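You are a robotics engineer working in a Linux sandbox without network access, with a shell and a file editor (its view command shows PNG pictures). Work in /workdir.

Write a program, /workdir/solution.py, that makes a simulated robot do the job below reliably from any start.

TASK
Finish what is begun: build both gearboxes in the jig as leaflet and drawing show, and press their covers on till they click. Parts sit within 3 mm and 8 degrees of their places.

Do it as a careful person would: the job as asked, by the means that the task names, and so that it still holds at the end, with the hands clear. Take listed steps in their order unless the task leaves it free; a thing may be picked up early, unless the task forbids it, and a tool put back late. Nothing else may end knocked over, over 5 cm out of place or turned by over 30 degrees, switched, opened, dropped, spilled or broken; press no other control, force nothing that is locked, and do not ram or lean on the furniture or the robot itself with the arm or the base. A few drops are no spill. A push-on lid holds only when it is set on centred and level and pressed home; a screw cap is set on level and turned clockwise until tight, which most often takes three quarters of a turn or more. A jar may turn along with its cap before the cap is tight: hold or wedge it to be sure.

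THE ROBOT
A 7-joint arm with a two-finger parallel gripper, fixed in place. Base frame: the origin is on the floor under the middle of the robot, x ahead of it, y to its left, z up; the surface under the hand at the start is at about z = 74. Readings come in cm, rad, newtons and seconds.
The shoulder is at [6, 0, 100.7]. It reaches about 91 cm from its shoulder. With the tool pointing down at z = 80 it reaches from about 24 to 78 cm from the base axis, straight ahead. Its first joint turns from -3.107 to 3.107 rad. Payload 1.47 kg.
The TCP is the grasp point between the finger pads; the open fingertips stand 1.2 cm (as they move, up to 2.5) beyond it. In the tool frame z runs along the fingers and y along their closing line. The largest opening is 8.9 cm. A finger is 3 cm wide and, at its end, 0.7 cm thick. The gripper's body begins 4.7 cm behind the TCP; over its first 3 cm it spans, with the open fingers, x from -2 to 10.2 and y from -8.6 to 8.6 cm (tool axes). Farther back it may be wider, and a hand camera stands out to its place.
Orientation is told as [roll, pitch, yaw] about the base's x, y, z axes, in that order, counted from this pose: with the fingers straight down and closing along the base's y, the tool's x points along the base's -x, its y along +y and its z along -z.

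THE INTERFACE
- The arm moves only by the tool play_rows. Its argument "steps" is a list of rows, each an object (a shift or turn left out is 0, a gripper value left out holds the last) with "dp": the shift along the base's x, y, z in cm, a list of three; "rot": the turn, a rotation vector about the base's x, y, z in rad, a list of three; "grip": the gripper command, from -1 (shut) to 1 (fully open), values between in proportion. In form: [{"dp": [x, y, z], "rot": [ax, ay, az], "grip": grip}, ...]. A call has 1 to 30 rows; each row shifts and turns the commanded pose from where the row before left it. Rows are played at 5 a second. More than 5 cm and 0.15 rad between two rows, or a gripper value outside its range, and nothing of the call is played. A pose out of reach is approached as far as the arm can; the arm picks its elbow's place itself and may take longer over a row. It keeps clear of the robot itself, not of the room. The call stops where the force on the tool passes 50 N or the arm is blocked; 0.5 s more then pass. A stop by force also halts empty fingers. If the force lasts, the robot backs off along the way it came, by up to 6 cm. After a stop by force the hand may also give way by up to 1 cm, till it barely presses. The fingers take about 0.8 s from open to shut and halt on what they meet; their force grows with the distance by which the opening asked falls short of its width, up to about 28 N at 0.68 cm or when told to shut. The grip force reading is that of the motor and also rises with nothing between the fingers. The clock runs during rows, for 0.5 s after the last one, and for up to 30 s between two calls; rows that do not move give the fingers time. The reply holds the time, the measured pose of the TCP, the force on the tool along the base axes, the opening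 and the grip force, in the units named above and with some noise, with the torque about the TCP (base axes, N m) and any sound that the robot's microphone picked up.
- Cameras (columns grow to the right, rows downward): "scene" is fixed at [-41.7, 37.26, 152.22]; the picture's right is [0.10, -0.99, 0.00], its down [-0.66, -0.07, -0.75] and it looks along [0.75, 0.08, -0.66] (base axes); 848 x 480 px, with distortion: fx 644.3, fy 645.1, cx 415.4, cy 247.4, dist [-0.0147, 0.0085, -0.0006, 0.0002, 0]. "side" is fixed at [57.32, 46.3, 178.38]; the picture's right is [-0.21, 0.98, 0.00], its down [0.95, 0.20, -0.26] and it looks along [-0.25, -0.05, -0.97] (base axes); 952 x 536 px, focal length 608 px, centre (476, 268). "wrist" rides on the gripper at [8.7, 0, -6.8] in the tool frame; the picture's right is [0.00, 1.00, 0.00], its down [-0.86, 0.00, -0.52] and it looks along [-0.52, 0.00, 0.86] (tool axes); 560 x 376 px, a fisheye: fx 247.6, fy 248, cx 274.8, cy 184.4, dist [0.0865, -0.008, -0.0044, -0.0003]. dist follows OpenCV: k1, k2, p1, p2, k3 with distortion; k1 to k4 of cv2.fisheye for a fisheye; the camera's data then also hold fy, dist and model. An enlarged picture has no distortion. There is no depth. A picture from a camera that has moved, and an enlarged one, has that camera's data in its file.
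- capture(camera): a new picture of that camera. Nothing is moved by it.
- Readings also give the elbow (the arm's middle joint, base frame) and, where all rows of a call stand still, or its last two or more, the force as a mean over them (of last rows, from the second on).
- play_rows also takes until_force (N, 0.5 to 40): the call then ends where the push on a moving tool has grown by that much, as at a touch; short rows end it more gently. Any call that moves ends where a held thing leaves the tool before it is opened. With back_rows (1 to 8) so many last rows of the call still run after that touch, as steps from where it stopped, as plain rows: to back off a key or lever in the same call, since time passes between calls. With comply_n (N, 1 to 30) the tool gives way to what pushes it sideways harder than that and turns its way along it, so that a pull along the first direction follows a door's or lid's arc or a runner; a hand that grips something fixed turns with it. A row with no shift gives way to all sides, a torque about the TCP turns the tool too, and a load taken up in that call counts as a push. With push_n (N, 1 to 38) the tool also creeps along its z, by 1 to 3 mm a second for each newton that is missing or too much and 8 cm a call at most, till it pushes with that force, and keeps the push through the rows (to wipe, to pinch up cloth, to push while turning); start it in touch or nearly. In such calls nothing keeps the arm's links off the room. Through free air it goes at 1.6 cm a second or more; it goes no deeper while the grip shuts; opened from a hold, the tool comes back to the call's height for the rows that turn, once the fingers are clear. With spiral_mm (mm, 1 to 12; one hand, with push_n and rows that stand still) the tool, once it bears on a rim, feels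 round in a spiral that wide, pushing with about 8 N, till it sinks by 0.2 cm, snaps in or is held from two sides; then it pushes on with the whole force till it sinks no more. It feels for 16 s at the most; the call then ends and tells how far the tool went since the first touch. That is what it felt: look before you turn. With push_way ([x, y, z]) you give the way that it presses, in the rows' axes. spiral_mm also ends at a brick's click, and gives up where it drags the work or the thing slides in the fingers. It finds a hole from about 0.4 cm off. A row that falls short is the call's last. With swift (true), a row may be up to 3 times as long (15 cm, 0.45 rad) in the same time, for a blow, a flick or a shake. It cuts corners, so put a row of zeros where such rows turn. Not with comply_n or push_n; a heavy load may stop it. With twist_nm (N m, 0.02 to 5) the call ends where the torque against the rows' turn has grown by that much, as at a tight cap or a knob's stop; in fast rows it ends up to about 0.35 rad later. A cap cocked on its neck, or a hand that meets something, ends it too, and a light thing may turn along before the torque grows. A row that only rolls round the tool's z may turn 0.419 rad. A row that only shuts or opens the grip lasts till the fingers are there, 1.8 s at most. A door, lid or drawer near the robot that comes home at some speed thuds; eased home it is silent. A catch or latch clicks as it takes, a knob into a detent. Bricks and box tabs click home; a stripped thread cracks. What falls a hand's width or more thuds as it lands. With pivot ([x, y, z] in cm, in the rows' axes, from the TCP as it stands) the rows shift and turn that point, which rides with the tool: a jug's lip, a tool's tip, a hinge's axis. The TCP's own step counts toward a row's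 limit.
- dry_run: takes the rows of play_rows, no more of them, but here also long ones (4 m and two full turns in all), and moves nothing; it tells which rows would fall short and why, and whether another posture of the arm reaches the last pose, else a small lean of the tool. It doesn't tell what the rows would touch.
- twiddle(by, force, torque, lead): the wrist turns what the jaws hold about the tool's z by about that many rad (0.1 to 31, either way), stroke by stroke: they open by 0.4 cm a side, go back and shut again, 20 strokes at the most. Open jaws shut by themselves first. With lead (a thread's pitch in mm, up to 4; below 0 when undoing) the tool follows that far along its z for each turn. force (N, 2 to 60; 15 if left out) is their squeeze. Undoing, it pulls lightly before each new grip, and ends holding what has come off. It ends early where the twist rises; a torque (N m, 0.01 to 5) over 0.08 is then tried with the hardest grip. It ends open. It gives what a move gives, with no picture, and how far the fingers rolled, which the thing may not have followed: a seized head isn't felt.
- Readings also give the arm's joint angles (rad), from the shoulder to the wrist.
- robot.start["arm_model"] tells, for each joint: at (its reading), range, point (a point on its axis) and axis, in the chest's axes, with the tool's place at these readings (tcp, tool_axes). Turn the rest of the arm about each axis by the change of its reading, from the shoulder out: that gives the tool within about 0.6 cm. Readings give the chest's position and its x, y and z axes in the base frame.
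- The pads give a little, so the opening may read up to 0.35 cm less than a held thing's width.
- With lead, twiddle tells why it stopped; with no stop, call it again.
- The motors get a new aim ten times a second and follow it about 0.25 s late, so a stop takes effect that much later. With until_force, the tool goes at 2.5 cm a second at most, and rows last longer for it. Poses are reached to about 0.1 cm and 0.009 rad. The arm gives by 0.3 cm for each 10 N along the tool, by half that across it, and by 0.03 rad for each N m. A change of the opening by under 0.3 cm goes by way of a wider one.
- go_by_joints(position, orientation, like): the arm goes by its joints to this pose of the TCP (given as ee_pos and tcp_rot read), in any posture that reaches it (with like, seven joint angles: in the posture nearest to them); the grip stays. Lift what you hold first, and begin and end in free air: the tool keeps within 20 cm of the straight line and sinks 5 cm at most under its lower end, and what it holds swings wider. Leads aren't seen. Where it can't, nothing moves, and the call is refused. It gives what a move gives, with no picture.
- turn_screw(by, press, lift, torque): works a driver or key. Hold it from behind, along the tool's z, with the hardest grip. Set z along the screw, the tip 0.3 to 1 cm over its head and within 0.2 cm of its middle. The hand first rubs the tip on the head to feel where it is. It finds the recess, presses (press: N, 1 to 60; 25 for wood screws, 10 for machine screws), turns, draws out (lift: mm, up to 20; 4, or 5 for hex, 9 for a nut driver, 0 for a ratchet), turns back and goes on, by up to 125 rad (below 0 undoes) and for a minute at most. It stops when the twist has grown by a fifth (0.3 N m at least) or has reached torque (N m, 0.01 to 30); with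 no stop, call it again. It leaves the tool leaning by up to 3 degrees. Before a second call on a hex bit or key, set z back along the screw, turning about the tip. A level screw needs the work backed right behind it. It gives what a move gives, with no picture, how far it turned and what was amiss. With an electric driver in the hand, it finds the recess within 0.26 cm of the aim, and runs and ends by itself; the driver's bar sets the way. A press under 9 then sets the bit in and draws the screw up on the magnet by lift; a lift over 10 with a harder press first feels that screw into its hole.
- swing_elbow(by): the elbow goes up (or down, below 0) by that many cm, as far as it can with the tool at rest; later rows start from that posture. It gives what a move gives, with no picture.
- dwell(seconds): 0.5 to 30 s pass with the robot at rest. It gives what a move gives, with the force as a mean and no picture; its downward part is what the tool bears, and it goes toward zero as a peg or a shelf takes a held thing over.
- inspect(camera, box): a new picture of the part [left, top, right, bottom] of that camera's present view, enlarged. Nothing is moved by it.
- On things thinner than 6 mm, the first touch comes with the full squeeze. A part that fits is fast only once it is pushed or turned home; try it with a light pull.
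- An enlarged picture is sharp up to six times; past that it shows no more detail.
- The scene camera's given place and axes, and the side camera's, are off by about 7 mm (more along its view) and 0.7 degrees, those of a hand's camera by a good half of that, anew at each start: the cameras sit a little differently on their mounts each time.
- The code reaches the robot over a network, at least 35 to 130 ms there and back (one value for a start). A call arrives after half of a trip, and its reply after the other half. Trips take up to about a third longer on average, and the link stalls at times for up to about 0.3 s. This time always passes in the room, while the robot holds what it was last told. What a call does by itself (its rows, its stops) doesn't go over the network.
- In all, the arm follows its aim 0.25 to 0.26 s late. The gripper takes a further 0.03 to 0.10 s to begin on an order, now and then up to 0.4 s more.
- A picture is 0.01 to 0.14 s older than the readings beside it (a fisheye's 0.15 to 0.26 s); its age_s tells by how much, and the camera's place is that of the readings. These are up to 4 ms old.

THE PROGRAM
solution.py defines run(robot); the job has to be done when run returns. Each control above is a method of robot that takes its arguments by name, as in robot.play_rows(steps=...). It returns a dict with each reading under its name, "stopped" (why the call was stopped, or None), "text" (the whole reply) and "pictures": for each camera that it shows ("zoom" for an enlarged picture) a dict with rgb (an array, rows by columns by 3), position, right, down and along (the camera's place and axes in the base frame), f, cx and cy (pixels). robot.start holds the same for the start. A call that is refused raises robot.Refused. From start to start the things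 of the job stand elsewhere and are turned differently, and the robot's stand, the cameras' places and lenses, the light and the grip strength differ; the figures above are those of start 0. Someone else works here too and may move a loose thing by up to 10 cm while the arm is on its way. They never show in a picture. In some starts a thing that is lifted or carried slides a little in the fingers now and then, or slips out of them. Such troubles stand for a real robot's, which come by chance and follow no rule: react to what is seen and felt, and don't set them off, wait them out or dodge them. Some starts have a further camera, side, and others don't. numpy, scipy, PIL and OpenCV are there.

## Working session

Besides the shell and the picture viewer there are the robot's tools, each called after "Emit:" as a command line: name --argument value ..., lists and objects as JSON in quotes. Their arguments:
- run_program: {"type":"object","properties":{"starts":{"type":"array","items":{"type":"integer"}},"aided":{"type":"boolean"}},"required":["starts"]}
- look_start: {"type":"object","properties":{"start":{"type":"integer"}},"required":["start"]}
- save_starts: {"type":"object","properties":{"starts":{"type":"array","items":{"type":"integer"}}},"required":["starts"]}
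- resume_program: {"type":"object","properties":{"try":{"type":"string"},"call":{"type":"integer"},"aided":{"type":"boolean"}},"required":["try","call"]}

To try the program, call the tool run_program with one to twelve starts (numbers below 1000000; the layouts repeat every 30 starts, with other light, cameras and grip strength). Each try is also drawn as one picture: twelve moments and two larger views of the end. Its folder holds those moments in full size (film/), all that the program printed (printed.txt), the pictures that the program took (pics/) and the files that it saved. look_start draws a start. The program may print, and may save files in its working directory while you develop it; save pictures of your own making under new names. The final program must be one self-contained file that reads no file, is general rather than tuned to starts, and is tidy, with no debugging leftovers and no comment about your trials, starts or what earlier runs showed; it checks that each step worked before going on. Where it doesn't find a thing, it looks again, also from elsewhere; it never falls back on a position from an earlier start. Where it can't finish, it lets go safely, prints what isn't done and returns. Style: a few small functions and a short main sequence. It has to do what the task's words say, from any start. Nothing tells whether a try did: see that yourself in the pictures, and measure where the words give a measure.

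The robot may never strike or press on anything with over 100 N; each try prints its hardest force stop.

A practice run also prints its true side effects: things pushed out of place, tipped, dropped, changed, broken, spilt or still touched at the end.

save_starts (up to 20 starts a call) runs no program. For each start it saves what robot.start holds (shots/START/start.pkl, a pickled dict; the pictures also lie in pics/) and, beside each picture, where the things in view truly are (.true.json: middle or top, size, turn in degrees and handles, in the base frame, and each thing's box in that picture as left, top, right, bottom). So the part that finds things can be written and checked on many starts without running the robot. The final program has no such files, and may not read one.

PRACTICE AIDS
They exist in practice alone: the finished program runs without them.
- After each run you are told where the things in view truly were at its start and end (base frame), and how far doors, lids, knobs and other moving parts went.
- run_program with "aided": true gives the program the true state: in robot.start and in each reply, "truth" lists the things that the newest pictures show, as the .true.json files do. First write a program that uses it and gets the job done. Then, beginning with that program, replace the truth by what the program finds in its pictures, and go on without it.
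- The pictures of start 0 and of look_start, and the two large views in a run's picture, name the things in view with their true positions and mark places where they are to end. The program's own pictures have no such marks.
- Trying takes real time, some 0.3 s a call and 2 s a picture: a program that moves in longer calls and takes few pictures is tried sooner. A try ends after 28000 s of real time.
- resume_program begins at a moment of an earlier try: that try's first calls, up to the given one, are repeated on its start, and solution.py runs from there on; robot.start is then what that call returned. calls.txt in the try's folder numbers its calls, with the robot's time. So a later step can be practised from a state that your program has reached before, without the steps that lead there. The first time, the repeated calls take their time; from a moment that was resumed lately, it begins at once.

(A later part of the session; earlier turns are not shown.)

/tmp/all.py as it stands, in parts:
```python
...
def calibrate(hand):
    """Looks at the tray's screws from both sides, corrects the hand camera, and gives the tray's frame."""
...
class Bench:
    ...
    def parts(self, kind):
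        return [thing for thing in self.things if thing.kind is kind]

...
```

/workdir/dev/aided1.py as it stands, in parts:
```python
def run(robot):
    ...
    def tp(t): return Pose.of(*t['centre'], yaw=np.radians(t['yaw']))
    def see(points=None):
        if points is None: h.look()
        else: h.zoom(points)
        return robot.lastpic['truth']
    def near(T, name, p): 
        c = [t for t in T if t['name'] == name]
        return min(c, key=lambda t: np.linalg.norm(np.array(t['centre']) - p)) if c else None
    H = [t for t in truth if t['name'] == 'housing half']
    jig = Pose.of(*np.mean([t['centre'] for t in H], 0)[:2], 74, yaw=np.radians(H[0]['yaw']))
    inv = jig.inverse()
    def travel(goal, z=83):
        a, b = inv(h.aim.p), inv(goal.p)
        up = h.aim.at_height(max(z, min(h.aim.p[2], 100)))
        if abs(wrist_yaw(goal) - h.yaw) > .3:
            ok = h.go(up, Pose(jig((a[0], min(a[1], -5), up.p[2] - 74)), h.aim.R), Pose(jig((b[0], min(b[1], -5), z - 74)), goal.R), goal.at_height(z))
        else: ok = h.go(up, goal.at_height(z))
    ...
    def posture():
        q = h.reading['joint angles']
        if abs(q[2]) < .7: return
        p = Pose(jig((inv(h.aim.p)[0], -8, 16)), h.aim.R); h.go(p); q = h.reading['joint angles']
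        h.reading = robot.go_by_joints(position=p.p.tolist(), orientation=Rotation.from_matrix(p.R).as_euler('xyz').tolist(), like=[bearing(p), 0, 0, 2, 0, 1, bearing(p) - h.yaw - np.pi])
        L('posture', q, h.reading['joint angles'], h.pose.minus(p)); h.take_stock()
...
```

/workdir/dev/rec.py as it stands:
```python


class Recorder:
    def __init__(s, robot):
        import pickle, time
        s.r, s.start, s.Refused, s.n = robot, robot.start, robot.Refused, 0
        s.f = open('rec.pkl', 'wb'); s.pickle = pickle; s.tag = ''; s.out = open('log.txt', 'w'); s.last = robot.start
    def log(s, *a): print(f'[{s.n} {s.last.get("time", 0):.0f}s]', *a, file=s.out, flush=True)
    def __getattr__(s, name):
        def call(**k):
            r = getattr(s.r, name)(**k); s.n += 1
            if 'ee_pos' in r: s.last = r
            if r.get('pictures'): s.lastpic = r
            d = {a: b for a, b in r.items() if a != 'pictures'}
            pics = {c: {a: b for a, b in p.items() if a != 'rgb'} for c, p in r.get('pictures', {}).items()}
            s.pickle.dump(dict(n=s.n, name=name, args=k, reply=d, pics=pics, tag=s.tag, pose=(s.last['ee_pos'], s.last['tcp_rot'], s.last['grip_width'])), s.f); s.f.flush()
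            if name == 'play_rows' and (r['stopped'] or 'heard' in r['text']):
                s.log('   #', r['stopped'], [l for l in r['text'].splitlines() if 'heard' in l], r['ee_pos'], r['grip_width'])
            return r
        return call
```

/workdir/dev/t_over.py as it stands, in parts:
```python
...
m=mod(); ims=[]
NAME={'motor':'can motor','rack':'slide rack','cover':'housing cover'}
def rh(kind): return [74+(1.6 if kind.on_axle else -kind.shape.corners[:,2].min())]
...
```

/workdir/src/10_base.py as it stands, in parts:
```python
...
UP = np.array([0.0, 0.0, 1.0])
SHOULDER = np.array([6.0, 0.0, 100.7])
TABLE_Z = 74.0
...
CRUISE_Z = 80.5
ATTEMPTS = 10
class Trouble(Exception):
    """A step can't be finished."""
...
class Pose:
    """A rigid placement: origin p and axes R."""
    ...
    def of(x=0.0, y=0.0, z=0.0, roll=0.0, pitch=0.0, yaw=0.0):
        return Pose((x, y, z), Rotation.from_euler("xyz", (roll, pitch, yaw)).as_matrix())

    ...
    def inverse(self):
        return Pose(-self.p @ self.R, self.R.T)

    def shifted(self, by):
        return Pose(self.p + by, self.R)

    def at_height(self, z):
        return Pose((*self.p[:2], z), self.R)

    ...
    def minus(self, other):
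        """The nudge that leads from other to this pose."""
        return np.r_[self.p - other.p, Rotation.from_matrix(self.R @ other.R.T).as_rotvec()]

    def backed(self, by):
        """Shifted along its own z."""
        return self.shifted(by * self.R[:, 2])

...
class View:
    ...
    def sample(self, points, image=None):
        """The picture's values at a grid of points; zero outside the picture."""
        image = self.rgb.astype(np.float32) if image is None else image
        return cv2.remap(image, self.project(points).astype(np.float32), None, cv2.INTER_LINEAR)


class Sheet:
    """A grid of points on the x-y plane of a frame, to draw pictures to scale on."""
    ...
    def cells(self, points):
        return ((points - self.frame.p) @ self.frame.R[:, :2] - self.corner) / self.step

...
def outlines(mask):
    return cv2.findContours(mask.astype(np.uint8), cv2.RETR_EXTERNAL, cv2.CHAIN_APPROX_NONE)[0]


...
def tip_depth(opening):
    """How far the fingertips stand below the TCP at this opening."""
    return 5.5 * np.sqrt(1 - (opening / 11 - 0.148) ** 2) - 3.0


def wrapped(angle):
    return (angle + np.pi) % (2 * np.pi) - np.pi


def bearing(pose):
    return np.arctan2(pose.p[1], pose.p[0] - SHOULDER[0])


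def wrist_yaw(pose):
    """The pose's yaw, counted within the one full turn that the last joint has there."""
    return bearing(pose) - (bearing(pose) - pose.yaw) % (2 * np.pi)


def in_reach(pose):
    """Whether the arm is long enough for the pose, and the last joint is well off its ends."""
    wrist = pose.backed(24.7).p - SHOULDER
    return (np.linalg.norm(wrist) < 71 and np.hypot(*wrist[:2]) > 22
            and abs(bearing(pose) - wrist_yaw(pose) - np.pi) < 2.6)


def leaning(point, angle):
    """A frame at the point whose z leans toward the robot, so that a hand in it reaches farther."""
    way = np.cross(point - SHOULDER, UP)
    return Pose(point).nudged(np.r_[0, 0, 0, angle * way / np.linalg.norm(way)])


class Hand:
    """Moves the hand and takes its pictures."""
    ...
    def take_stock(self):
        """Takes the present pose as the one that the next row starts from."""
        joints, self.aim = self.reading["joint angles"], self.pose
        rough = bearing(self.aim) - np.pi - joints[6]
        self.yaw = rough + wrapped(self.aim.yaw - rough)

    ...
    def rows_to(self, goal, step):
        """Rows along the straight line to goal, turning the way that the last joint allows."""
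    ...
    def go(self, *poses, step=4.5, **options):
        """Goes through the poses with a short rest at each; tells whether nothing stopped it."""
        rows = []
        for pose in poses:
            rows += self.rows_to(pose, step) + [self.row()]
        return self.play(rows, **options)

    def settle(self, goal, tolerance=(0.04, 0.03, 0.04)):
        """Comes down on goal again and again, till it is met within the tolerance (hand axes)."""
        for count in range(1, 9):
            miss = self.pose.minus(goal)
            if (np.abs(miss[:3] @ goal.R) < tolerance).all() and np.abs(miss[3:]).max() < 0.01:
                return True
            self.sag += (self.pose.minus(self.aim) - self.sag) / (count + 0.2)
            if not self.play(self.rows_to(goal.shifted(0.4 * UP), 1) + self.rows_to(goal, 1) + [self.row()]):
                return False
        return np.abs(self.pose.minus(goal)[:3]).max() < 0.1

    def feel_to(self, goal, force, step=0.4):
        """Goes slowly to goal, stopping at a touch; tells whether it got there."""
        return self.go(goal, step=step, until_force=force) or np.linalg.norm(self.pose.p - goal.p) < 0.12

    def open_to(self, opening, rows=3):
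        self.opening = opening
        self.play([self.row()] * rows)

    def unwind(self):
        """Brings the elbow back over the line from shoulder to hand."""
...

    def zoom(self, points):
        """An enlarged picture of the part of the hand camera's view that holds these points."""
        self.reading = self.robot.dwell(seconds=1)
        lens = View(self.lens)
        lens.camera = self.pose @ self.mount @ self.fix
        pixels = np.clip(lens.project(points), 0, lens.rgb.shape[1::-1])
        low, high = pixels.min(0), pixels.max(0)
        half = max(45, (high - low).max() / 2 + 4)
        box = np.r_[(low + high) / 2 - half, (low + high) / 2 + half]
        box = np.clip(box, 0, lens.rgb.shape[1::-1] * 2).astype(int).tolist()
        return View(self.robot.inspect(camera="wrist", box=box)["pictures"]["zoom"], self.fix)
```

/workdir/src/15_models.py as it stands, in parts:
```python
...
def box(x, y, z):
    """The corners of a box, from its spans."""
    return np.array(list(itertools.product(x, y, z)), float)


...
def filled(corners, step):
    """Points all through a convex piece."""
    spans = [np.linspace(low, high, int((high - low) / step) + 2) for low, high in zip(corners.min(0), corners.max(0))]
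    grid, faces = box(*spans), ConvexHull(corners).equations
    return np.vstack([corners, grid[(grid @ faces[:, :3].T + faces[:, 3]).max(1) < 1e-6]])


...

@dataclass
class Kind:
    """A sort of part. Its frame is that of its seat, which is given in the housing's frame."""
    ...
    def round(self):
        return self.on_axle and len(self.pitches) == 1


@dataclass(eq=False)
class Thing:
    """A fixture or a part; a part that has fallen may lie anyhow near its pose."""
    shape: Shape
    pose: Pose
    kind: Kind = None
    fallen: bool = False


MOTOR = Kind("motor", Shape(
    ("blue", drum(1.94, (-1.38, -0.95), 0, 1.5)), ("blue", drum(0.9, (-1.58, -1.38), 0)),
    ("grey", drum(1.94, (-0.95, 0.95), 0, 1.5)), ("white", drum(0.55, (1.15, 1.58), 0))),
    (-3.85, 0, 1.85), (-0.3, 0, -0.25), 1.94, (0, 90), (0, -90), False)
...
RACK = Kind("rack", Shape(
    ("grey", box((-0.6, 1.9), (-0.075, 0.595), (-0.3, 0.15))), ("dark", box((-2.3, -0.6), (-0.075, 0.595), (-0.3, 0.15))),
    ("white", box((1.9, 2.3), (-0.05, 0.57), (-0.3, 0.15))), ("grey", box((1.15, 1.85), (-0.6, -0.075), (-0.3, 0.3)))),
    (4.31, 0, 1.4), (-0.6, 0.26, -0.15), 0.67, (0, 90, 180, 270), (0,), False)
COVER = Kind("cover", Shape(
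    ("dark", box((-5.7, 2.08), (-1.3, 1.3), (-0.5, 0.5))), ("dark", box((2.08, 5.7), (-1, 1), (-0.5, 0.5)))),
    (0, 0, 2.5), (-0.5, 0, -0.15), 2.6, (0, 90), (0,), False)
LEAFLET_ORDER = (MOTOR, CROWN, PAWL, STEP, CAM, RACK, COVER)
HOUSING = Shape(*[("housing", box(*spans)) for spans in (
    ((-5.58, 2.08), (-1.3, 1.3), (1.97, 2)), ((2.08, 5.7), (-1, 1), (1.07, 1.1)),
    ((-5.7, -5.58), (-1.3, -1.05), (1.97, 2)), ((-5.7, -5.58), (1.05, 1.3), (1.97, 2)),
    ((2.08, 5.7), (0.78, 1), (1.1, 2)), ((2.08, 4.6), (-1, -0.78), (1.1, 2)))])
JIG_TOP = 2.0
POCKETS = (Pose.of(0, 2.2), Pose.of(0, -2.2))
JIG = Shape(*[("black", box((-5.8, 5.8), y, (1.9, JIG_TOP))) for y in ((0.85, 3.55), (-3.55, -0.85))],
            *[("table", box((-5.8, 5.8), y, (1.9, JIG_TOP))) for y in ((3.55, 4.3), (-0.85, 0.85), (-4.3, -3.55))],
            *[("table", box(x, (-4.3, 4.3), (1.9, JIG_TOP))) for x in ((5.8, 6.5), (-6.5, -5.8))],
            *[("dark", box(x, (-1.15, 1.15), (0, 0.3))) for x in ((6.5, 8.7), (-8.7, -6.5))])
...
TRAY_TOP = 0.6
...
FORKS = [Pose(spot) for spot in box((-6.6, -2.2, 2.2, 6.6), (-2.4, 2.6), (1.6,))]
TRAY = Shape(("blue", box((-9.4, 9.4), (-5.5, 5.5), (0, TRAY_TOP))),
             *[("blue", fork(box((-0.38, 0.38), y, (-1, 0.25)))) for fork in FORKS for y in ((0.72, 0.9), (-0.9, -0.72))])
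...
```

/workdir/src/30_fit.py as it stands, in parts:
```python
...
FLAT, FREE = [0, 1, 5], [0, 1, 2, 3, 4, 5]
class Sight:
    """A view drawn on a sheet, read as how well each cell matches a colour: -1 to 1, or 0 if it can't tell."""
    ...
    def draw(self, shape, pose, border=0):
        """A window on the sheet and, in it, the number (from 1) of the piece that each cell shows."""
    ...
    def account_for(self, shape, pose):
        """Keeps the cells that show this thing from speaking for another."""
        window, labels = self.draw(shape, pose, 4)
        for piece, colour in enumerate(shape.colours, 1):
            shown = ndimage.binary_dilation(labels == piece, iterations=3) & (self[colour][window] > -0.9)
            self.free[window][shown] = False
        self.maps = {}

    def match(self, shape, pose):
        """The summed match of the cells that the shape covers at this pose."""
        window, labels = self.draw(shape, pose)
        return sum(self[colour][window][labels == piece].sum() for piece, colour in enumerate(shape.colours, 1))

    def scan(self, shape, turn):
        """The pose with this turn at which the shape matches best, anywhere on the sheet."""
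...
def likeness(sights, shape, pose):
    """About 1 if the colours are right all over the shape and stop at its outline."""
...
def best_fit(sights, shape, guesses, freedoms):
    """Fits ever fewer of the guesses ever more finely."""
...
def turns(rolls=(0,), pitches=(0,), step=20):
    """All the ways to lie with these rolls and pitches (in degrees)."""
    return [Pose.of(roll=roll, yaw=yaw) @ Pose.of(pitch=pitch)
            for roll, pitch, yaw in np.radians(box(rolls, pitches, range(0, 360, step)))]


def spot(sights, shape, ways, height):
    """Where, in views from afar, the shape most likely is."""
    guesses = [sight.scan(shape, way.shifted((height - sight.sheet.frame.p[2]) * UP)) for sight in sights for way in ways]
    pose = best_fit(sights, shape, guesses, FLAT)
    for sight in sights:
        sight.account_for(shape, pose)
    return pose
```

View /workdir/v/a.jpg

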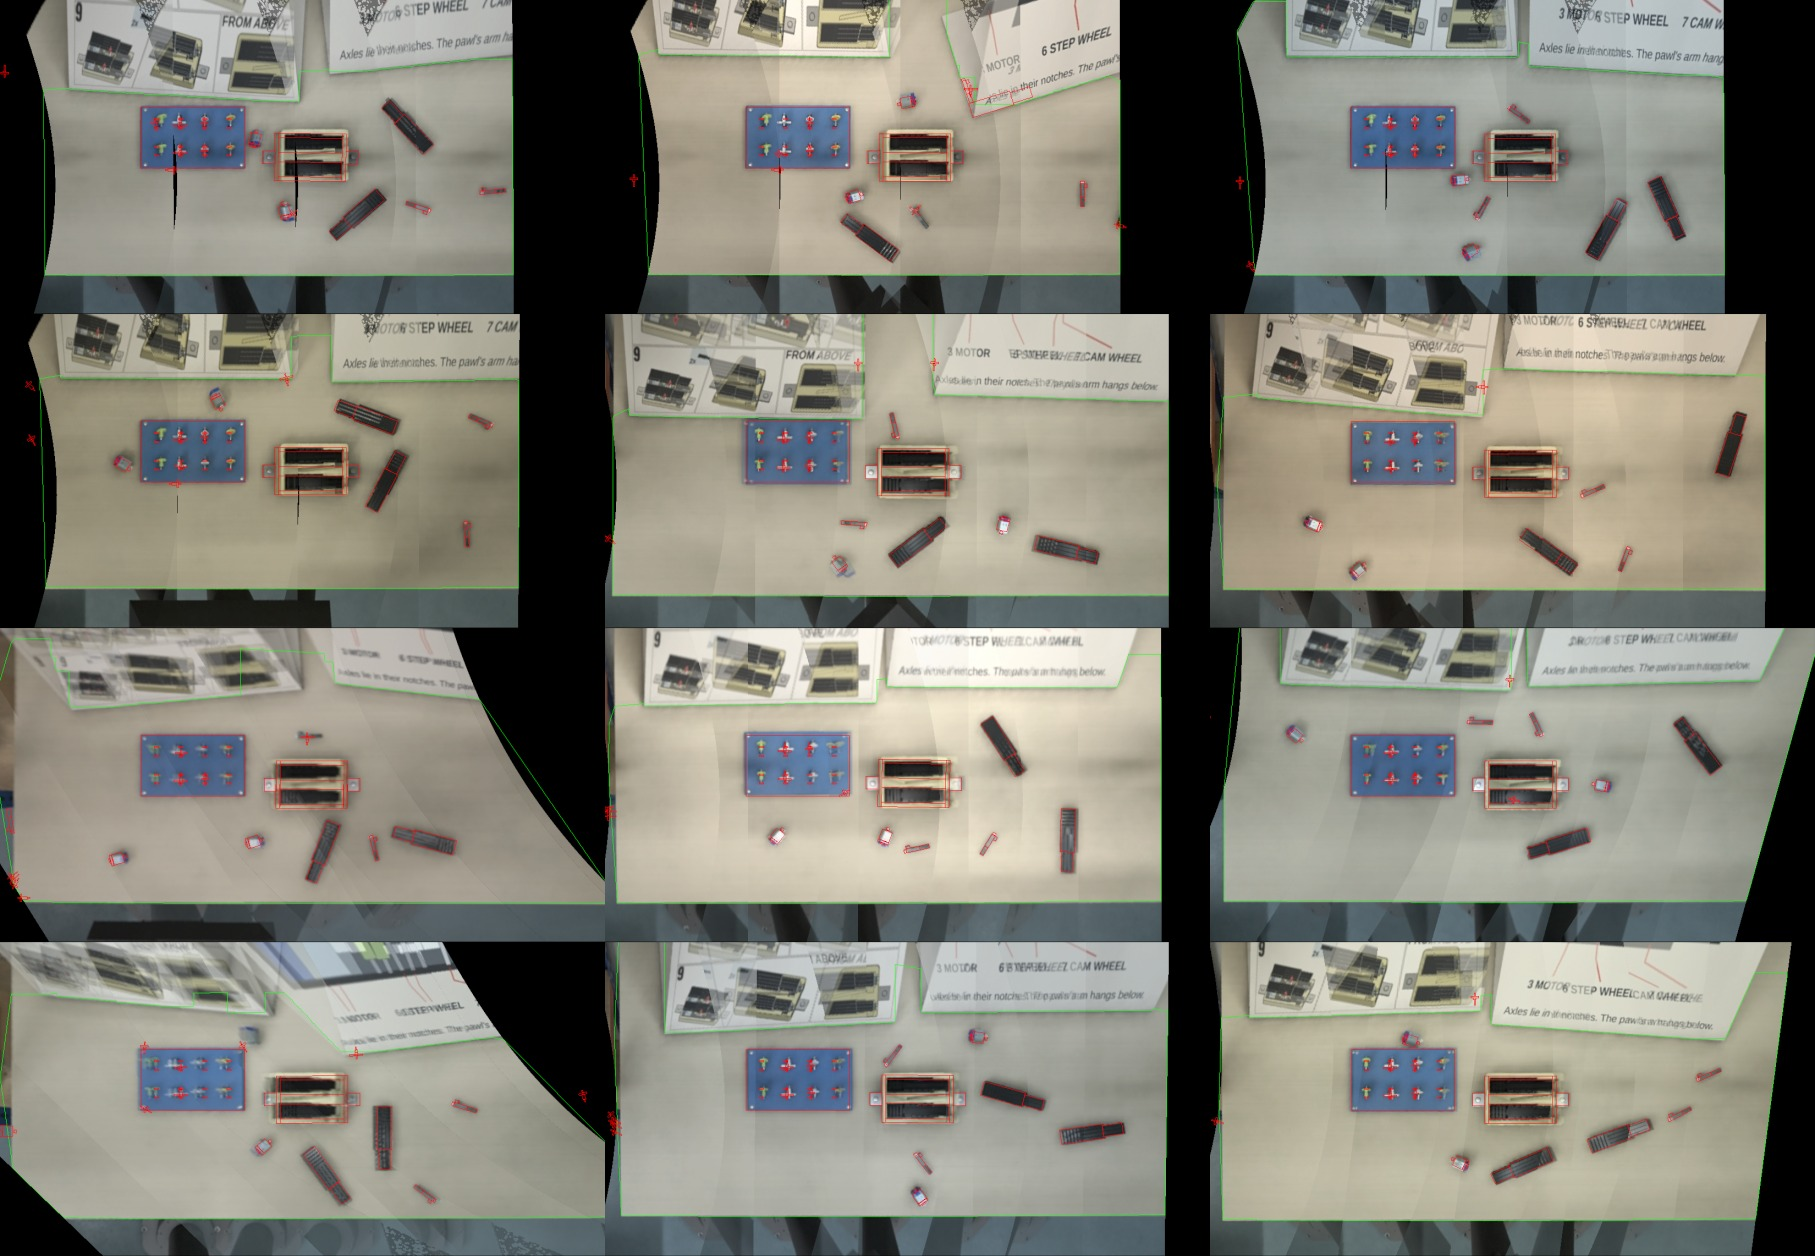

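```bash
cd /workdir && python3 - <<'E'
p='/workdir/src/10_base.py'; s=open(p).read()
s=s.replace("self.rows_to(goal.shifted(0.4 * UP), 1)","self.rows_to(goal.backed(0.4), 1)")
s=s.replace('''    def zoom(self, points):
        """An enlarged picture of the part of the hand camera's view that holds these points."""
        self.reading = self.robot.dwell(seconds=1)
''','''    def zoom(self, points, rest=True):
        """An enlarged picture of the part of the hand camera's view that holds these points."""
        if rest:
            self.reading = self.robot.dwell(seconds=1)
''')
open(p,'w').write(s)
p='/workdir/src/30_fit.py'; s=open(p).read()
i=s.index("def spot(")
s=s[:i]+'''def spot(sights, shape, ways, height):
    """Where, in views from afar, the shape most likely is; None if nothing is like it."""
    guesses = [sight.scan(shape, way.shifted((height - sight.sheet.frame.p[2]) * UP))
               for sight in sights for way in ways]
    return claim(sights, shape, guesses)


def claim(sights, shape, guesses):
    """The best pose from these guesses, which is then accounted for in the sights; None if it is too unlike."""
    pose = best_fit(sights, shape, guesses, FLAT)
    if max(likeness([sight], shape, pose) for sight in sights) < 0.05:
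        return None
    for sight in sights:
        sight.account_for(shape, pose)
    return pose
'''
s=s.replace('''        window, labels = self.draw(shape, pose)
        return sum(''','''        window, labels = self.draw(shape, pose)
        return sum(''')
open(p,'w').write(s)
E
cat > src/40_bench.py <<'E'


# ---------------------------------------------------------------- what is where on the bench

BOARD_SLOPE = 1 / np.tan(np.radians(17))
CORRIDOR_Y = -5.0
CAMERA = np.array([-8.7, 0, 6.8])
FLIP = Pose.of(yaw=np.pi)
SWEEPS = ((range(-9, 60, 21), -7), (range(-19, 70, 17), 0), (range(-14, 70, 19), -13))


def hand_points(opening, shut):
    """Points of the hand's underside, with all that the fingers sweep in shutting; the origin is at the tips."""
    side = np.vstack([box(np.linspace(-1.55, 1.55, 13), np.linspace(shut / 2, opening / 2 + 0.75, 8), (0, 0.3, 0.7, 1.2)),
                      box((-1.5, 0, 1.5), np.array([0, 0.6, 1.2]) + opening / 2, (2, 3)),
                      box((-2, 0, 2), np.array([0, 1.5, 3, 4.5]) + opening / 2, (4.5, 7, 10)),
                      box((-10.7, -7, -4), (0, 3.5), (7, 10, 13)), box((-4.5, 0, 4.5), (0, 4.5), (10, 13)),
                      box((-6, 0, 6), (0, 6), (16, 22, 28))])
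    return np.vstack([side, side * (1, -1, 1)])


def tilt(kind, pose):
    """How far the part is from lying as it does in its seat."""
    return abs(np.arcsin(pose.R[2, 1])) if kind.round else np.arccos(np.clip(pose.R[2, 2], -1, 1))


def tidied(kind, pose):
    """Of the poses in which the part looks the same, the most upright."""
    if kind.round:
        return Pose.of(*pose.p, roll=np.arcsin(pose.R[2, 1]), yaw=np.arctan2(-pose.R[0, 1], pose.R[1, 1]))
    return pose @ Pose.of(roll=np.pi) if kind in (MOTOR, COVER) and pose.R[2, 2] < 0 else pose


def resting_heights(kind):
    if kind.on_axle:
        return TABLE_Z + FORKS[0].p[2:]
    return TABLE_Z - kind.shape.corners[:, 2].min() + np.array([0, TRAY_TOP])


class Bench:
    """Knows where things lie and how high they stand, and brings the hand there."""

    def __init__(self, hand):
        self.hand, self.tray = hand, calibrate(hand)
        self.plan = Sheet(self.tray @ Pose.of(20, -2), (130, 60), 0.1)
        self.forks = [self.tray @ fork for fork in FORKS]
        self.jig, self.parts = None, []
        views = []
        for xs, y in SWEEPS:
            views += self.sweep(xs, y)
            self.map_table(views)
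            sights = self.read_from_afar(views)
            self.jig = spot(sights, JIG, turns(step=15)[:12], TABLE_Z)
            if self.jig:
                break
        else:
            raise Trouble("the jig wasn't found")
        self.housings = [self.find_housing(self.jig @ pocket) for pocket in POCKETS]
        self.list_parts(sights)

    def list_parts(self, sights):
        """Notes roughly where the parts lie, the largest first."""
        for kind in sorted(2 * LEAFLET_ORDER, key=lambda kind: -kind.shape.radius):
            if kind.on_axle:
                pose = claim(sights, kind.shape, self.forks + [fork @ FLIP for fork in self.forks])
            else:
                pose = spot(sights, kind.shape, turns(), resting_heights(kind)[0])
            self.parts.append(Part(kind, pose or self.jig, lost=pose is None))

    def others(self, part):
        """The shapes and poses of the jig and of the other parts whose places are known."""
        things = [(other.kind.shape, other.pose) for other in self.parts if other is not part and not other.lost]
        return things + [(JIG, self.jig)] * bool(self.jig)

    # -- room and ways

    def map_table(self, views):
        """Notes the table's colour and outline, and the boards that lean at its back."""
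        strip = Sheet(self.tray @ Pose.of(0, -11), (20, 8), 0.2)
        colours = np.vstack([view.sample(strip.points).reshape(-1, 3) for view in views])
        self.table_colour = np.median(colours[colours.any(1)], 0)
        wood = paper = False
        for view in views:
            sight = Sight(view, self.plan, self.table_colour)
            wood, paper = wood | (sight["table"] > 0), paper | (sight["white"] > 0)
        wood = ndimage.binary_opening(wood, np.ones((5, 60)))
        table = cv2.fillConvexPoly(np.zeros(wood.shape, np.uint8), cv2.convexHull(max(outlines(wood), key=len)), 1)
        paper = ndimage.binary_opening(paper, iterations=2) & (self.tray.inverse()(self.plan.points)[..., 1] > 0)
        labels, _ = ndimage.label(paper)
        paper &= np.bincount(labels.ravel())[labels] * self.plan.step ** 2 > 15
        depth = np.cumsum(ndimage.binary_opening(np.maximum.accumulate(paper), np.ones((1, 25))), 0)
        self.ground = np.float32(TABLE_Z + depth * self.plan.step * BOARD_SLOPE)
        self.on_table = (table > 0) & ~ndimage.binary_dilation(depth, iterations=2)

    def relief(self, part):
        """The height of the highest other thing over each cell of the plan."""
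        heights = np.zeros_like(self.ground)
        pieces = [pose(piece) for shape, pose in [(TRAY, self.tray), *self.others(part)] for piece in shape.pieces]
        for piece in sorted(pieces, key=lambda piece: piece[:, 2].max()):
            cv2.fillConvexPoly(heights, cv2.convexHull(self.plan.cells(piece).round().astype(np.int32)), piece[:, 2].max())
        return np.maximum(heights, self.ground)

    def headroom(self, points, heights):
        return (points[:, 2] - self.plan.read(heights, points)).min()

    def travel(self, goal, height=CRUISE_Z):
        """Goes over everything to above goal; it turns, and passes the boards, only well in front of them."""
        hand = self.hand
        ends = [pose.at_height(max(height, pose.p[2])) for pose in (hand.aim, goal)]
        depths = [self.tray.inverse()(pose.p)[1] for pose in ends]
        if abs(wrist_yaw(goal) - hand.yaw) > 0.3 or max(depths) > 3.5 and np.linalg.norm(ends[0].p - ends[1].p) > 10:
            ends[1:1] = [pose.shifted(min(0, CORRIDOR_Y - y) * self.tray.R[:, 1]) for pose, y in zip(ends, depths)]
        return hand.go(*ends)

    def travel_empty(self, goal):
        """The same for an empty hand, whose arm is first put in a good posture."""
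        hand = self.hand
        if abs(hand.reading["joint angles"][2]) > 0.7:
            self.travel(self.tray @ Pose.of(np.clip(self.tray.inverse()(hand.aim.p)[0], 0, 35), -10, 16))
            hand.unwind()
        return self.travel(goal)

    def viewpoints(self, target, height, angles):
        """Hand poses that show the target at these angles (ahead, aside) from under the camera."""
        body = hand_points(self.hand.opening + 1, 0) - 3 * UP
        eyes = [height * np.r_[-np.tan(np.radians(pair)), 1] for pair in angles]
        for lean, rise, turn in itertools.product((0, 0.2, 0.4, 0.6), (1, 1.3), sorted(range(-6, 6), key=abs)):
            frame = leaning(target, lean) @ Pose.of(yaw=self.hand.yaw + turn * np.pi / 6)
            poses = [frame @ Pose(rise * eye - CAMERA) for eye in eyes]
            if all(in_reach(pose) and self.headroom(pose(body), self.ground) > 2.5 for pose in poses):
                return poses
        return []

    # -- looking

    def sweep(self, xs, y):
        """Pictures of the table from high up, two at each of these places along it."""
        views = []
        for x in xs:
            poses = [leaning(self.tray((x, y, 0)), lean) @ Pose.of(z=20, yaw=self.tray.yaw) for lean in (0, 0.15, 0.3)]
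            for pose in [pose for pose in poses if in_reach(pose)][:1]:
                self.travel_empty(pose)
                views += [self.hand.zoom(pose(box((-14, 10), span, (-20,))), rest=span[0] < -9) for span in ((-22, 2), (-2, 22))]
        return views

    def read(self, view, sheet, things=()):
        """The view as a sight in which the boards, the floor and these things are accounted for."""
        sight = Sight(view, sheet, self.table_colour)
        rays = sheet.points - sight.eye
        sight.free &= self.plan.read(self.on_table, sight.eye + rays * (TABLE_Z - sight.eye[2]) / rays[..., 2:])
        for shape, pose in things:
            sight.account_for(shape, pose)
        return sight

    def read_from_afar(self, views, things=()):
        sights = []
        for view in views:
            along = view.camera.R[:, 2]
            middle = view.camera.p + along * (TABLE_Z + 1 - view.camera.p[2]) / along[2]
            sights.append(self.read(view, Sheet(Pose(middle, self.tray.R), (27, 27), 0.1), things))
        return sights

    def close_up(self, target, sheet, height):
        """Three enlarged pictures of the sheet, from round the target."""
        views = []
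        for pose in self.viewpoints(target, height, ((4, 0), (22, 15), (22, -15))):
            self.hand.go(pose) if views else self.travel_empty(pose)
            views.append(self.hand.zoom(sheet.points[::20, ::20].reshape(-1, 3)))
        return views

    def fit_housing(self, views, guesses):
        """The housing's pose, if the views show it clearly."""
        sheet = Sheet(guesses[0].shifted(JIG_TOP * UP), (14, 5), 0.03)
        sights = [self.read(view, sheet, [(part.kind.shape, part.pose) for part in self.parts
                                          if part.kind is RACK and not part.lost]) for view in views]
        pose = best_fit(sights, HOUSING, guesses, FLAT)
        return pose if likeness(sights, HOUSING, pose) > 0.3 else None

    def find_housing(self, pocket):
        sheet = Sheet(pocket.shifted(JIG_TOP * UP), (14, 5), 0.03)
        for height in (15, 18):
            pose = self.fit_housing(self.close_up(sheet.frame.p, sheet, height), [pocket, pocket @ FLIP])
            if pose:
                return pose
        raise Trouble("a housing wasn't found in the jig")

    def measure(self, sights, part, guess):
        """The part's pose in close sights: near the guess if it lies there, or else any; None if it isn't seen."""
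        kind, shape = part.kind, part.kind.shape
        if not part.lost:
            pose = best_fit(sights, shape, [best_fit(sights, shape, [guess, guess @ FLIP], FLAT)], FREE)
            pose = tidied(kind, pose)
        if part.lost or tilt(kind, pose) > 0.2 or abs(pose.p[2] - guess.p[2]) > 0.25 or likeness(sights, shape, pose) < 0.4:
            guesses = [sights[0].scan(shape, way) for way in turns(kind.rolls, kind.pitches)]
            guesses = [pose.at_height(TABLE_Z + z) for pose in guesses for z in np.arange(0.5, 3.6, 0.5)]
            pose = tidied(kind, best_fit(sights, shape, guesses, FREE))
        return pose if likeness(sights, shape, pose) > 0.3 else None

    def examine(self, part, guess):
        """Looks closely for the part where it is guessed to be, and at a housing under it; tells whether it is there."""
        kind, reach = part.kind, part.kind.shape.radius + 1.7
        under = [n for n, housing in enumerate(self.housings) if (np.abs(housing.inverse()(guess.p)[:2]) < (7, 2.2)).all()]
        sheet = Sheet(Pose(guess.p, self.tray.R), (2 * reach, 2 * reach), 0.03)
        shown = Sheet(self.housings[under[0]].shifted(JIG_TOP * UP), (14, 7), 0.03) if under else sheet
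        views = self.close_up(guess.p, shown, 11 + 0.8 * reach)
        sights = [self.read(view, sheet, self.others(part)) for view in views]
        pose = self.measure(sights, part, guess) if views else None
        if pose is None:
            return False
        heights = resting_heights(kind)
        height = heights[np.abs(heights - pose.p[2]).argmin()]
        if not under and tilt(kind, pose) < 0.17 and abs(height - pose.p[2]) < 0.2:
            pose = best_fit(sights, kind.shape, [Pose.of(*pose.p[:2], height, yaw=pose.yaw)], FLAT)
        part.pose, part.lost = pose, False
        for n in under:
            self.housings[n] = self.fit_housing(views, [self.housings[n]]) or self.housings[n]
        return True

    def find(self, part):
        """Finds the part: where it was last, else near there, else anywhere on the table."""
        if not part.lost and self.examine(part, part.pose):
            return
        part.lost, kind = True, part.kind
        x, y, _ = self.tray.inverse()(part.pose.p)
        for xs, y in (([x + 2], min(y, 0)), *SWEEPS):
            sights = self.read_from_afar(self.sweep(xs, y), self.others(part))
            for _ in range(3 * bool(sights)):
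                guess = spot(sights, kind.shape, turns(kind.rolls[::2], kind.pitches[::4], 30), TABLE_Z + 1)
                if guess and self.examine(part, guess):
                    return
        raise Trouble(f"a {kind.name} wasn't found")
E
python3 - <<'E'
p='/workdir/src/15_models.py'; s=open(p).read()
i=s.index("@dataclass(eq=False)\nclass Thing"); j=s.index("MOTOR = Kind")
s=s[:i]+'''@dataclass(eq=False)
class Part:
    """A part that is lost may lie anyhow; its pose is then where it was last known to be."""
    kind: Kind
    pose: Pose
    lost: bool = False


'''+s[j:]
s=s.replace("@dataclass\nclass Kind","@dataclass(eq=False)\nclass Kind")
open(p,'w').write(s)
E
cat > src/50_plan.py <<'E'


# ---------------------------------------------------------------- choosing how to grip

APPROACH_GAP, RELEASE_GAP, SQUEEZE = 1.0, 0.6, 0.5
RELEASE_Z = TABLE_Z + JIG_TOP + 0.08


@dataclass
class Move:
    """Where the fingertips take a part and let it go, how wide it is there, and where it is to end."""
    pick: Pose
    release: Pose
    width: float
    goal: Pose


def tool_at(tips, width):
    return tips.backed(tip_depth(max(width, 1.6)))


def room(bench, tips, width, gap, heights):
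    """How far the hand is above things with its tips there; very negative if it can't get there."""
    if not in_reach(tool_at(tips, width)):
        return -np.inf
    return bench.headroom(tips(hand_points(width + gap, width)), heights)


def seating_move(bench, part, seat):
    """The move straight to the seat, if the part lies level and there is room for its usual grip."""
    kind, heights = part.kind, bench.relief(part)
    holds = [Pose.of(*kind.tips, yaw=flip) for flip in (0, np.pi)] if tilt(kind, part.pose) < 0.1 else []
    for hold in sorted(holds, key=lambda hold: sum(abs(wrist_yaw(end @ hold) - wrist_yaw(bench.tray)) for end in (part.pose, seat))):
        pick, release = part.pose @ hold, seat @ hold
        release = release.at_height(max(release.p[2], RELEASE_Z))
        if room(bench, pick, kind.width, APPROACH_GAP, heights) > 0.05 < room(bench, release, kind.width, RELEASE_GAP, bench.ground):
            return Move(pick, release, kind.width, seat)
    return None


def pinches(part, cloud):
    """The cost, the tips' pose and the width of each way to pinch the part along one of its level axes."""
    stride = max(0.2, part.kind.shape.radius / 10)
    for axis, pitch in itertools.product([*part.pose.R.T, *-part.pose.R.T], np.radians(range(-45, 46, 15))):
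        if abs(axis[2]) > 0.3:
            continue
        ahead = np.cross(axis, UP) / np.hypot(*axis[:2])
        frame = Pose(part.pose.p, np.c_[ahead, axis, np.cross(ahead, axis)]) @ Pose.of(pitch=pitch)
        x, y, z = (frame.inverse() @ part.pose)(cloud).T
        for shift, tip in box(np.arange(x.min() - 1.2, x.max() + 1.2, stride), np.arange(z.min(), z.max(), 0.1), (0,))[:, :2]:
            inside = np.minimum(1.5 - np.abs(x - shift), z - tip)
            if inside.max() > 0.2:
                low, high = y[inside > -0.1].min(), y[inside > -0.1].max()
                depth = min(inside[y < low + 0.02].max(), inside[y > high - 0.02].max())
                if depth > 0.2 and high - low < 7:
                    cost = 3 * max(0, 0.5 - depth) + 0.3 * abs(pitch) + 0.1 * abs(shift) + 0.4 * (high - low < 0.6)
                    yield cost, frame @ Pose((shift, (low + high) / 2, tip)), high - low


def clear_place(bench, part, heights):
    """The nearest place on the bare table, in easy reach, with room all round the part."""
    space = ndimage.distance_transform_edt(bench.on_table & (heights <= TABLE_Z)) * bench.plan.step
    points = bench.plan.points
    span = np.linalg.norm(points - SHOULDER, axis=2)
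    costs = (np.linalg.norm(points - part.pose.p, axis=2) + 10 * np.maximum(0, part.kind.shape.radius + 4 - space)
             + 99 * ((span < 45) | (span > 65) | (bench.tray.inverse()(points)[..., 1] > CORRIDOR_Y)))
    return points.reshape(-1, 3)[costs.argmin()]


def set_downs(bench, part, cloud, hold, width, heights, place):
    """The cost and the tips' pose for setting the held part down as level as can be: in a fork, or at the place."""
    kind = part.kind
    forks = [fork @ flip for fork in sorted(bench.forks, key=lambda fork: np.linalg.norm(fork.p - part.pose.p))
             if bench.plan.read(heights, fork.p) < fork.p[2] for flip in (Pose(), FLIP)] if kind.on_axle else []
    for pitch in sorted(np.radians(range(-60, 61, 5)), key=lambda pitch: tilt(kind, Pose.of(pitch=pitch) @ hold) + 0.1 * abs(pitch)):
        lying = Pose.of(pitch=pitch) @ hold
        for fork in forks[:4] if tilt(kind, lying) < 0.12 else []:
            turned = Pose.of(pitch=pitch, yaw=fork.yaw - lying.yaw)
            tips = turned.shifted(fork.p - turned(hold.p))
            drop = max(0.05, 0.1 - room(bench, tips, width, RELEASE_GAP, heights))
            if drop < 0.4:
                yield drop + 0.3 * abs(pitch), tips.shifted(drop * UP)
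                return
        for yaw in ((part.pose @ hold.inverse()).yaw, bearing(Pose(place)) - np.pi):
            turned = Pose.of(pitch=pitch, yaw=yaw)
            tips = turned.shifted(place - turned(hold.p) * (1, 1, 0) - (lying(cloud)[:, 2].min() - 0.05) * UP)
            drop = max(0, 0.1 - room(bench, tips, width, RELEASE_GAP, heights))
            if drop < 0.6:
                yield 2 * kind.on_axle + 2 * tilt(kind, lying) + drop + 0.3 * abs(pitch), tips.shifted(drop * UP)
                return


def staging_move(bench, part, chance):
    """The best move that brings an awkward part to where, and nearer to how, its usual grip needs it."""
    shape, heights = part.kind.shape, bench.relief(part)
    cloud = np.vstack([filled(piece, shape.radius / 12) for piece in shape.pieces])
    place, best = clear_place(bench, part, heights), (np.inf, None)
    for cost, pick, width in sorted(((cost + chance(), *rest) for cost, *rest in pinches(part, cloud)), key=lambda p: p[0]):
        if cost < best[0] and room(bench, pick, width, APPROACH_GAP, heights) > 0.05:
            hold = pick.inverse() @ part.pose
            for extra, release in set_downs(bench, part, cloud, hold, width, heights, place):
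                if cost + extra < best[0]:
                    best = (cost + extra, Move(pick, release, width, release @ hold))
    return best[1]
E
cat > src/60_job.py <<'E'


# ---------------------------------------------------------------- the job

def holds(hand, width):
    return abs(hand.width - width) < 0.3


def withdraw(hand, opening):
    """Opens, and draws the fingers straight out."""
    hand.open_to(opening)
    hand.go(hand.aim.backed(1.5), step=0.6)


def pick(bench, move, height):
    """Grips the part and lifts it a little; tells whether the fingers closed on it."""
    hand, grasp = bench.hand, tool_at(move.pick, move.width)
    hand.opening = move.width + APPROACH_GAP
    if bench.travel(grasp.backed(2.2), height) and hand.go(grasp.backed(2.2)) and hand.feel_to(grasp, 6):
        hand.settle(grasp)
        hand.open_to(max(0.0, move.width - SQUEEZE), rows=5)
        if holds(hand, move.width):
            return True
    withdraw(hand, move.width + APPROACH_GAP)
    return False


def carry(bench, part, move, to_seat):
    """Makes the move, and notes where the part should now be."""
    hand, release = bench.hand, tool_at(move.release, move.width)
    height = CRUISE_Z + (0 if to_seat else part.kind.shape.radius / 2)
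    if not pick(bench, move, height):
        return
    arrived = (hand.go(hand.aim.shifted(1.2 * UP), step=0.5) and bench.travel(release, height)
               and hand.go(release.shifted(1.2 * UP)))
    if arrived and holds(hand, move.width):
        above = release.shifted(0.8 * UP * (part.kind is COVER))
        if to_seat and hand.feel_to(above, 5):
            hand.settle(above)
        if above.p[2] > release.p[2] or not to_seat:
            hand.feel_to(release, 5, step=0.15)
    part.pose = move.goal
    if np.linalg.norm((hand.pose.p - release.p)[:2]) > 0.5:
        part.pose, part.lost = hand.pose, True
        if holds(hand, move.width):
            hand.feel_to(hand.aim.at_height(TABLE_Z + 2.7), 4)
    hand.open_to(move.width + RELEASE_GAP)
    if to_seat and part.kind.on_axle and not part.lost and abs(hand.pose.p[2] - release.p[2]) < 0.15:
        hand.open_to(move.width - 0.2)
    withdraw(hand, move.width + RELEASE_GAP)


def press_home(bench, seat, heard):
    """Presses on the cover with the fingertips; tells whether it has clicked and lies at its height."""
    hand = bench.hand
    hand.opening = 0.8
    for x, force in ((-0.5, 12), (-3.5, 20), (3.5, 20), (-0.5, 30)):
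        tops = [tool_at(seat @ Pose.of(x, 0, 0.5, yaw=flip), 0) for flip in (0, np.pi)]
        top = min(filter(in_reach, tops), key=lambda top: abs(wrist_yaw(top) - hand.yaw))
        bench.travel(top, top.p[2] + 1.5)
        hand.go(top.shifted(0.7 * UP))
        hand.feel_to(top.shifted(-1.5 * UP), force, step=0.12)
        gap = hand.pose.p[2] - top.p[2]
        hand.go(top.shifted(1.5 * UP))
        if abs(gap) < 0.15 and any("snap" in sound or "click" in sound for sound in hand.sounds[heard:]):
            return True
    return False


def is_seated(part, seat):
    miss = part.pose.minus(seat)
    return np.abs(miss[:2]).max() < 0.22 and abs(miss[2]) < 0.2 and np.linalg.norm(miss[3:]) < 0.13


def install(bench, part, n):
    """Brings the part to its seat in housing n, and makes sure that it sits there."""
    rng, heard = np.random.default_rng(0), len(bench.hand.sounds)
    for attempt in range(ATTEMPTS):
        seat = bench.housings[n] @ Pose(part.kind.seat)
        if part.kind is COVER and not part.lost and is_seated(part, seat):
            if press_home(bench, seat, heard):
                return
            move = None
        else:
            bench.find(part)
            seat = bench.housings[n] @ Pose(part.kind.seat)
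            if part.kind is not COVER and is_seated(part, seat):
                return
            move = seating_move(bench, part, seat)
        aside = None if move else staging_move(bench, part, lambda: rng.random() * 0.1 * attempt)
        if move or aside:
            carry(bench, part, move or aside, to_seat=bool(move))
    raise Trouble(f"a {part.kind.name} couldn't be brought to its seat")


def run(robot):
    hand = Hand(robot)
    hand.opening = 3.0
    steps = [(kind, n) for kind in LEAFLET_ORDER for n in range(len(POCKETS))]
    try:
        bench = Bench(hand)
        while steps:
            kind, n = steps[0]
            install(bench, [part for part in bench.parts if part.kind is kind][n], n)
            steps.pop(0)
        print("Both gearboxes are built, and their covers have clicked on.")
    except (Trouble, robot.Refused) as trouble:
        print(f"Stopped, as {trouble}. Not done:", ", ".join(f"{kind.name} {n + 1}" for kind, n in steps))
    hand.go(hand.aim.at_height(max(hand.aim.p[2], TABLE_Z + 18)))
E
cat > dev/hooks.py <<'E'


import time as _time
np.set_printoptions(precision=2, suppress=True, linewidth=200)
_NAME = {'motor': 'can motor', 'rack': 'slide rack', 'cover': 'housing cover'}
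_R = [None]
def L(*a): _R[0].log(*a)
def _truth(name, p):
    T = [t for t in getattr(_R[0], 'lastpic', {}).get('truth', []) if t['name'] == _NAME.get(name, name)] if 'lastpic' in _R[0].__dict__ else []
    return min(T, key=lambda t: np.linalg.norm(np.array(t['centre']) - p)) if T else None
def _wrap(owner, name, after=None, before=None):
    f = owner[name] if isinstance(owner, dict) else getattr(owner, name)
    def g(*a, **k):
        if before: before(*a, **k)
        t = _time.process_time(); r = f(*a, **k)
        if after: after(r, _time.process_time() - t, *a, **k)
        return r
    owner.__setitem__(name, g) if isinstance(owner, dict) else setattr(owner, name, g)
def _pp(b, p): return f"{b.jig.inverse()(p.p)} y{np.degrees(wrapped(p.yaw - b.jig.yaw)):.0f}"
def _state(b):
    import pickle
    P = lambda p: (p.p, p.R)
    d = dict(fix=P(b.hand.fix), tray=P(b.tray), jig=P(b.jig), housings=[P(h) for h in getattr(b, 'housings', [])], parts=[(p.kind.name, P(p.pose), p.lost) for p in b.parts], colour=b.table_colour, n=_R[0].n)
    return d
def _dump(kind, b, **k):
    import pickle
    with open('states.pkl', 'ab') as f: pickle.dump(dict(kind=kind, **_state(b), **k), f)
def _a_meas(r, t, b, sights, part, guess):
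    if r is None: L('  measure', part.kind.name, 'NONE', f'{t:.0f}s'); return
    tr = _truth(part.kind.name, r.p)
    L('  measure', part.kind.name, _pp(b, r), f'tilt {np.degrees(tilt(part.kind, r)):.0f} like {likeness(sights, part.kind.shape, r):.2f} {t:.0f}s',
      *([f"err {(r.p - tr['centre']) @ b.jig.R} dy {np.degrees(wrapped(r.yaw)) - tr['yaw']:.0f} t{tr['tilt']}"] if tr else []))
def _b_exam(b, part, guess):
    _R[0].tag = 'examine ' + part.kind.name; _dump('examine', b, part=b.parts.index(part), guess=(guess.p, guess.R))
    if part.lost: L('  EXAMINE lost', part.kind.name, _pp(b, guess))
def _a_house(r, t, b, views, guesses):
    tr = _truth('housing half', guesses[0].p)
    if r is None: L('  HOUSING none'); return
    L('  housing', _pp(b, r), f'{np.degrees(wrapped(r.yaw - b.tray.yaw)):.1f}', *([f"err {((r.p - tr['centre']) @ r.R)[:2]}"] if tr else []))
def _b_sweep(b, xs, y): _R[0].tag = 'sweep'; L('SWEEP' if b.parts else 'sweep', np.round(list(xs)), round(y))
def _a_list(r, t, b, sights):
    import pickle
    pickle.dump((b.ground, b.on_table), open('ground.pkl', 'wb')) if False else np.savez_compressed('ground.npz', ground=b.ground, on_table=b.on_table)
    L('parts', f'{t:.0f}s', ' | '.join(f"{p.kind.name[:4]} {'LOST' if p.lost else np.round(b.jig.inverse()(p.pose.p)[:2], 1)}" for p in b.parts))
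def _att(p): return np.degrees(Rotation.from_matrix(p.R).as_euler('xyz')).round()
def _b_carry(b, part, move, to_seat):
    _R[0].tag = 'carry'; _dump('carry', b, part=b.parts.index(part))
    if not to_seat: L('STAGE', part.kind.name, f'w {move.width:.2f} pick', _pp(b, move.pick), _att(move.pick)[:2], 'release', _pp(b, move.release), _att(move.release)[:2], f'tilt {np.degrees(tilt(part.kind, move.goal)):.0f}')
def _a_carry(r, t, b, part, move, to_seat):
    if part.lost: L('  DROPPED', part.kind.name, _pp(b, part.pose))
def _a_pick(r, t, b, move, height):
    if not r: L('  PICK FAILED', b.hand.width, move.width)
def _a_seated(r, t, part, seat):
    m = part.pose.minus(seat)
    if np.linalg.norm(m[:3]) < 1.5: L('  seated' if r else '  NOT SEATED', part.kind.name, m[:3] @ seat.R, np.degrees(m[3:] @ seat.R).round())
def _a_stage(r, t, b, part, chance):
    if r is None: L('NO MOVE', part.kind.name)
    if t > 10: L('  staging took', round(t))
_wrap(Bench, 'measure', _a_meas); _wrap(Bench, 'examine', before=_b_exam); _wrap(Bench, 'fit_housing', _a_house)
_wrap(Bench, 'sweep', before=_b_sweep); _wrap(Bench, 'list_parts', _a_list)
_wrap(Bench, 'find_housing', before=lambda b, p: (setattr(_R[0], 'tag', 'housing'), _dump('housing', b, pocket=(p.p, p.R))))
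_wrap(Hand, 'unwind', lambda r, t, h: L('  unwind', h.reading['joint angles']))
_wrap(Hand, 'settle', lambda r, t, h, g, *a: None if r else L('  SETTLE failed', h.pose.minus(g)))
_G = globals()
_wrap(_G, 'carry', _a_carry, _b_carry); _wrap(_G, 'pick', _a_pick); _wrap(_G, 'is_seated', _a_seated); _wrap(_G, 'staging_move', _a_stage)
_wrap(_G, 'install', before=lambda b, part, n: L('install', part.kind.name, n))
_wrap(_G, 'press_home', lambda r, t, b, s, h: L('  pressed' if r else '  PRESS FAILED', b.hand.sounds[h:]))
_run = run
def run(robot):
    _R[0] = Recorder(robot); _R[0].tag = 'cal'
    try: _run(_R[0])
    finally: L('end', round(_time.process_time()))
E
python3 - <<'E'
p='/workdir/dev/rec.py'; s=open(p).read()
s=s.replace("""if name == 'play_rows' and (r['stopped'] or 'heard' in r['text']):""","""if name == 'play_rows' and (r['stopped'] or 'heard' in r['text'] or 'out of reach' in r['text']):""")
s=s.replace("s.log('   #', r['stopped'],","s.log('   #', r['stopped'], 'OUT OF REACH' * ('out of reach' in r['text']),")
open(p,'w').write(s)
E
cat > dev/mk.sh <<'E'
cd /workdir; cat src/*.py dev/rec.py dev/hooks.py "$@" > solution.py; python3 -c "import solution"
E
bash dev/mk.sh; wc -l src/*
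```

```text
  274 src/10_base.py
  114 src/15_models.py
   83 src/20_calibrate.py
  117 src/30_fit.py
  231 src/40_bench.py
  104 src/50_plan.py
  109 src/60_job.py
 1032 total
```

Emit:
run_program --starts '[2]' --aided true

```text
start 2: the program ran to its end; ended at 660 s after 394 calls; force stops 0; side effects: none; picture: runs/015_start2/film.png
truly, at the start (base frame, cm): housing half middle [43.0, 37.2, 75.4], turned -45.0 degrees; can motor middle [23.2, 30.1, 74.8], turned -24.0 degrees; crown wheel middle [26.0, 59.7, 75.6], turned -45.0 degrees; stop pawl middle [29.1, 56.6, 75.5], turned -45.0 degrees; step wheel middle [32.2, 53.5, 75.6], turned -45.0 degrees; cam wheel middle [35.3, 50.4, 75.6], turned -45.0 degrees; slide rack middle [47.0, 41.3, 74.3], turned 100.0 degrees; housing half middle [39.9, 34.1, 75.4], turned -45.0 degrees; can motor middle [30.8, 40.5, 74.8], turned -40.0 degrees; crown wheel middle [22.4, 56.2, 75.6], turned -45.0 degrees; stop pawl middle [25.5, 53.1, 75.5], turned -45.0 degrees; step wheel middle [28.6, 50.0, 75.6], turned -45.0 degrees; cam wheel middle [31.8, 46.9, 75.6], turned -45.0 degrees; slide rack middle [29.9, 34.3, 74.3], turned -164.0 degrees; housing cover middle [53.8, 10.4, 74.5], turned -111.0 degrees; housing cover middle [43.5, 15.4, 74.5], turned 16.0 degrees
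truly, at the end (base frame, cm): housing half middle [43.1, 37.3, 75.4], turned -45.0 degrees; can motor middle [37.1, 36.8, 75.9], turned -45.0 degrees; crown wheel middle [27.5, 50.2, 75.1], turned 13.0 degrees; stop pawl middle [29.1, 56.6, 75.5], turned -45.0 degrees; step wheel middle [32.2, 53.5, 75.6], turned -45.0 degrees; cam wheel middle [35.3, 50.4, 75.6], turned -45.0 degrees; slide rack middle [47.0, 41.3, 74.3], turned 100.0 degrees; housing half middle [39.9, 34.1, 75.4], turned -45.0 degrees; can motor middle [40.4, 40.0, 75.9], turned -46.0 degrees; crown wheel middle [22.4, 56.2, 75.6], turned -45.0 degrees; stop pawl middle [25.5, 53.1, 75.5], turned -45.0 degrees; step wheel middle [28.6, 50.0, 75.6], turned 136.0 degrees; cam wheel middle [31.8, 46.9, 75.6], turned -45.0 degrees; slide rack middle [29.9, 34.3, 74.3], turned -164.0 degrees; housing cover middle [53.8, 10.4, 74.5], turned -111.0 degrees; housing cover middle [43.5, 15.4, 74.5], turned 16.0 degrees
Stopped, as a crown wheel couldn't be brought to its seat. Not done: crown wheel 1, crown wheel 2, stop pawl 1, stop pawl 2, step wheel 1, step wheel 2, cam wheel 1, cam wheel 2, rack 1, rack 2, cover 1, cover 2
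```

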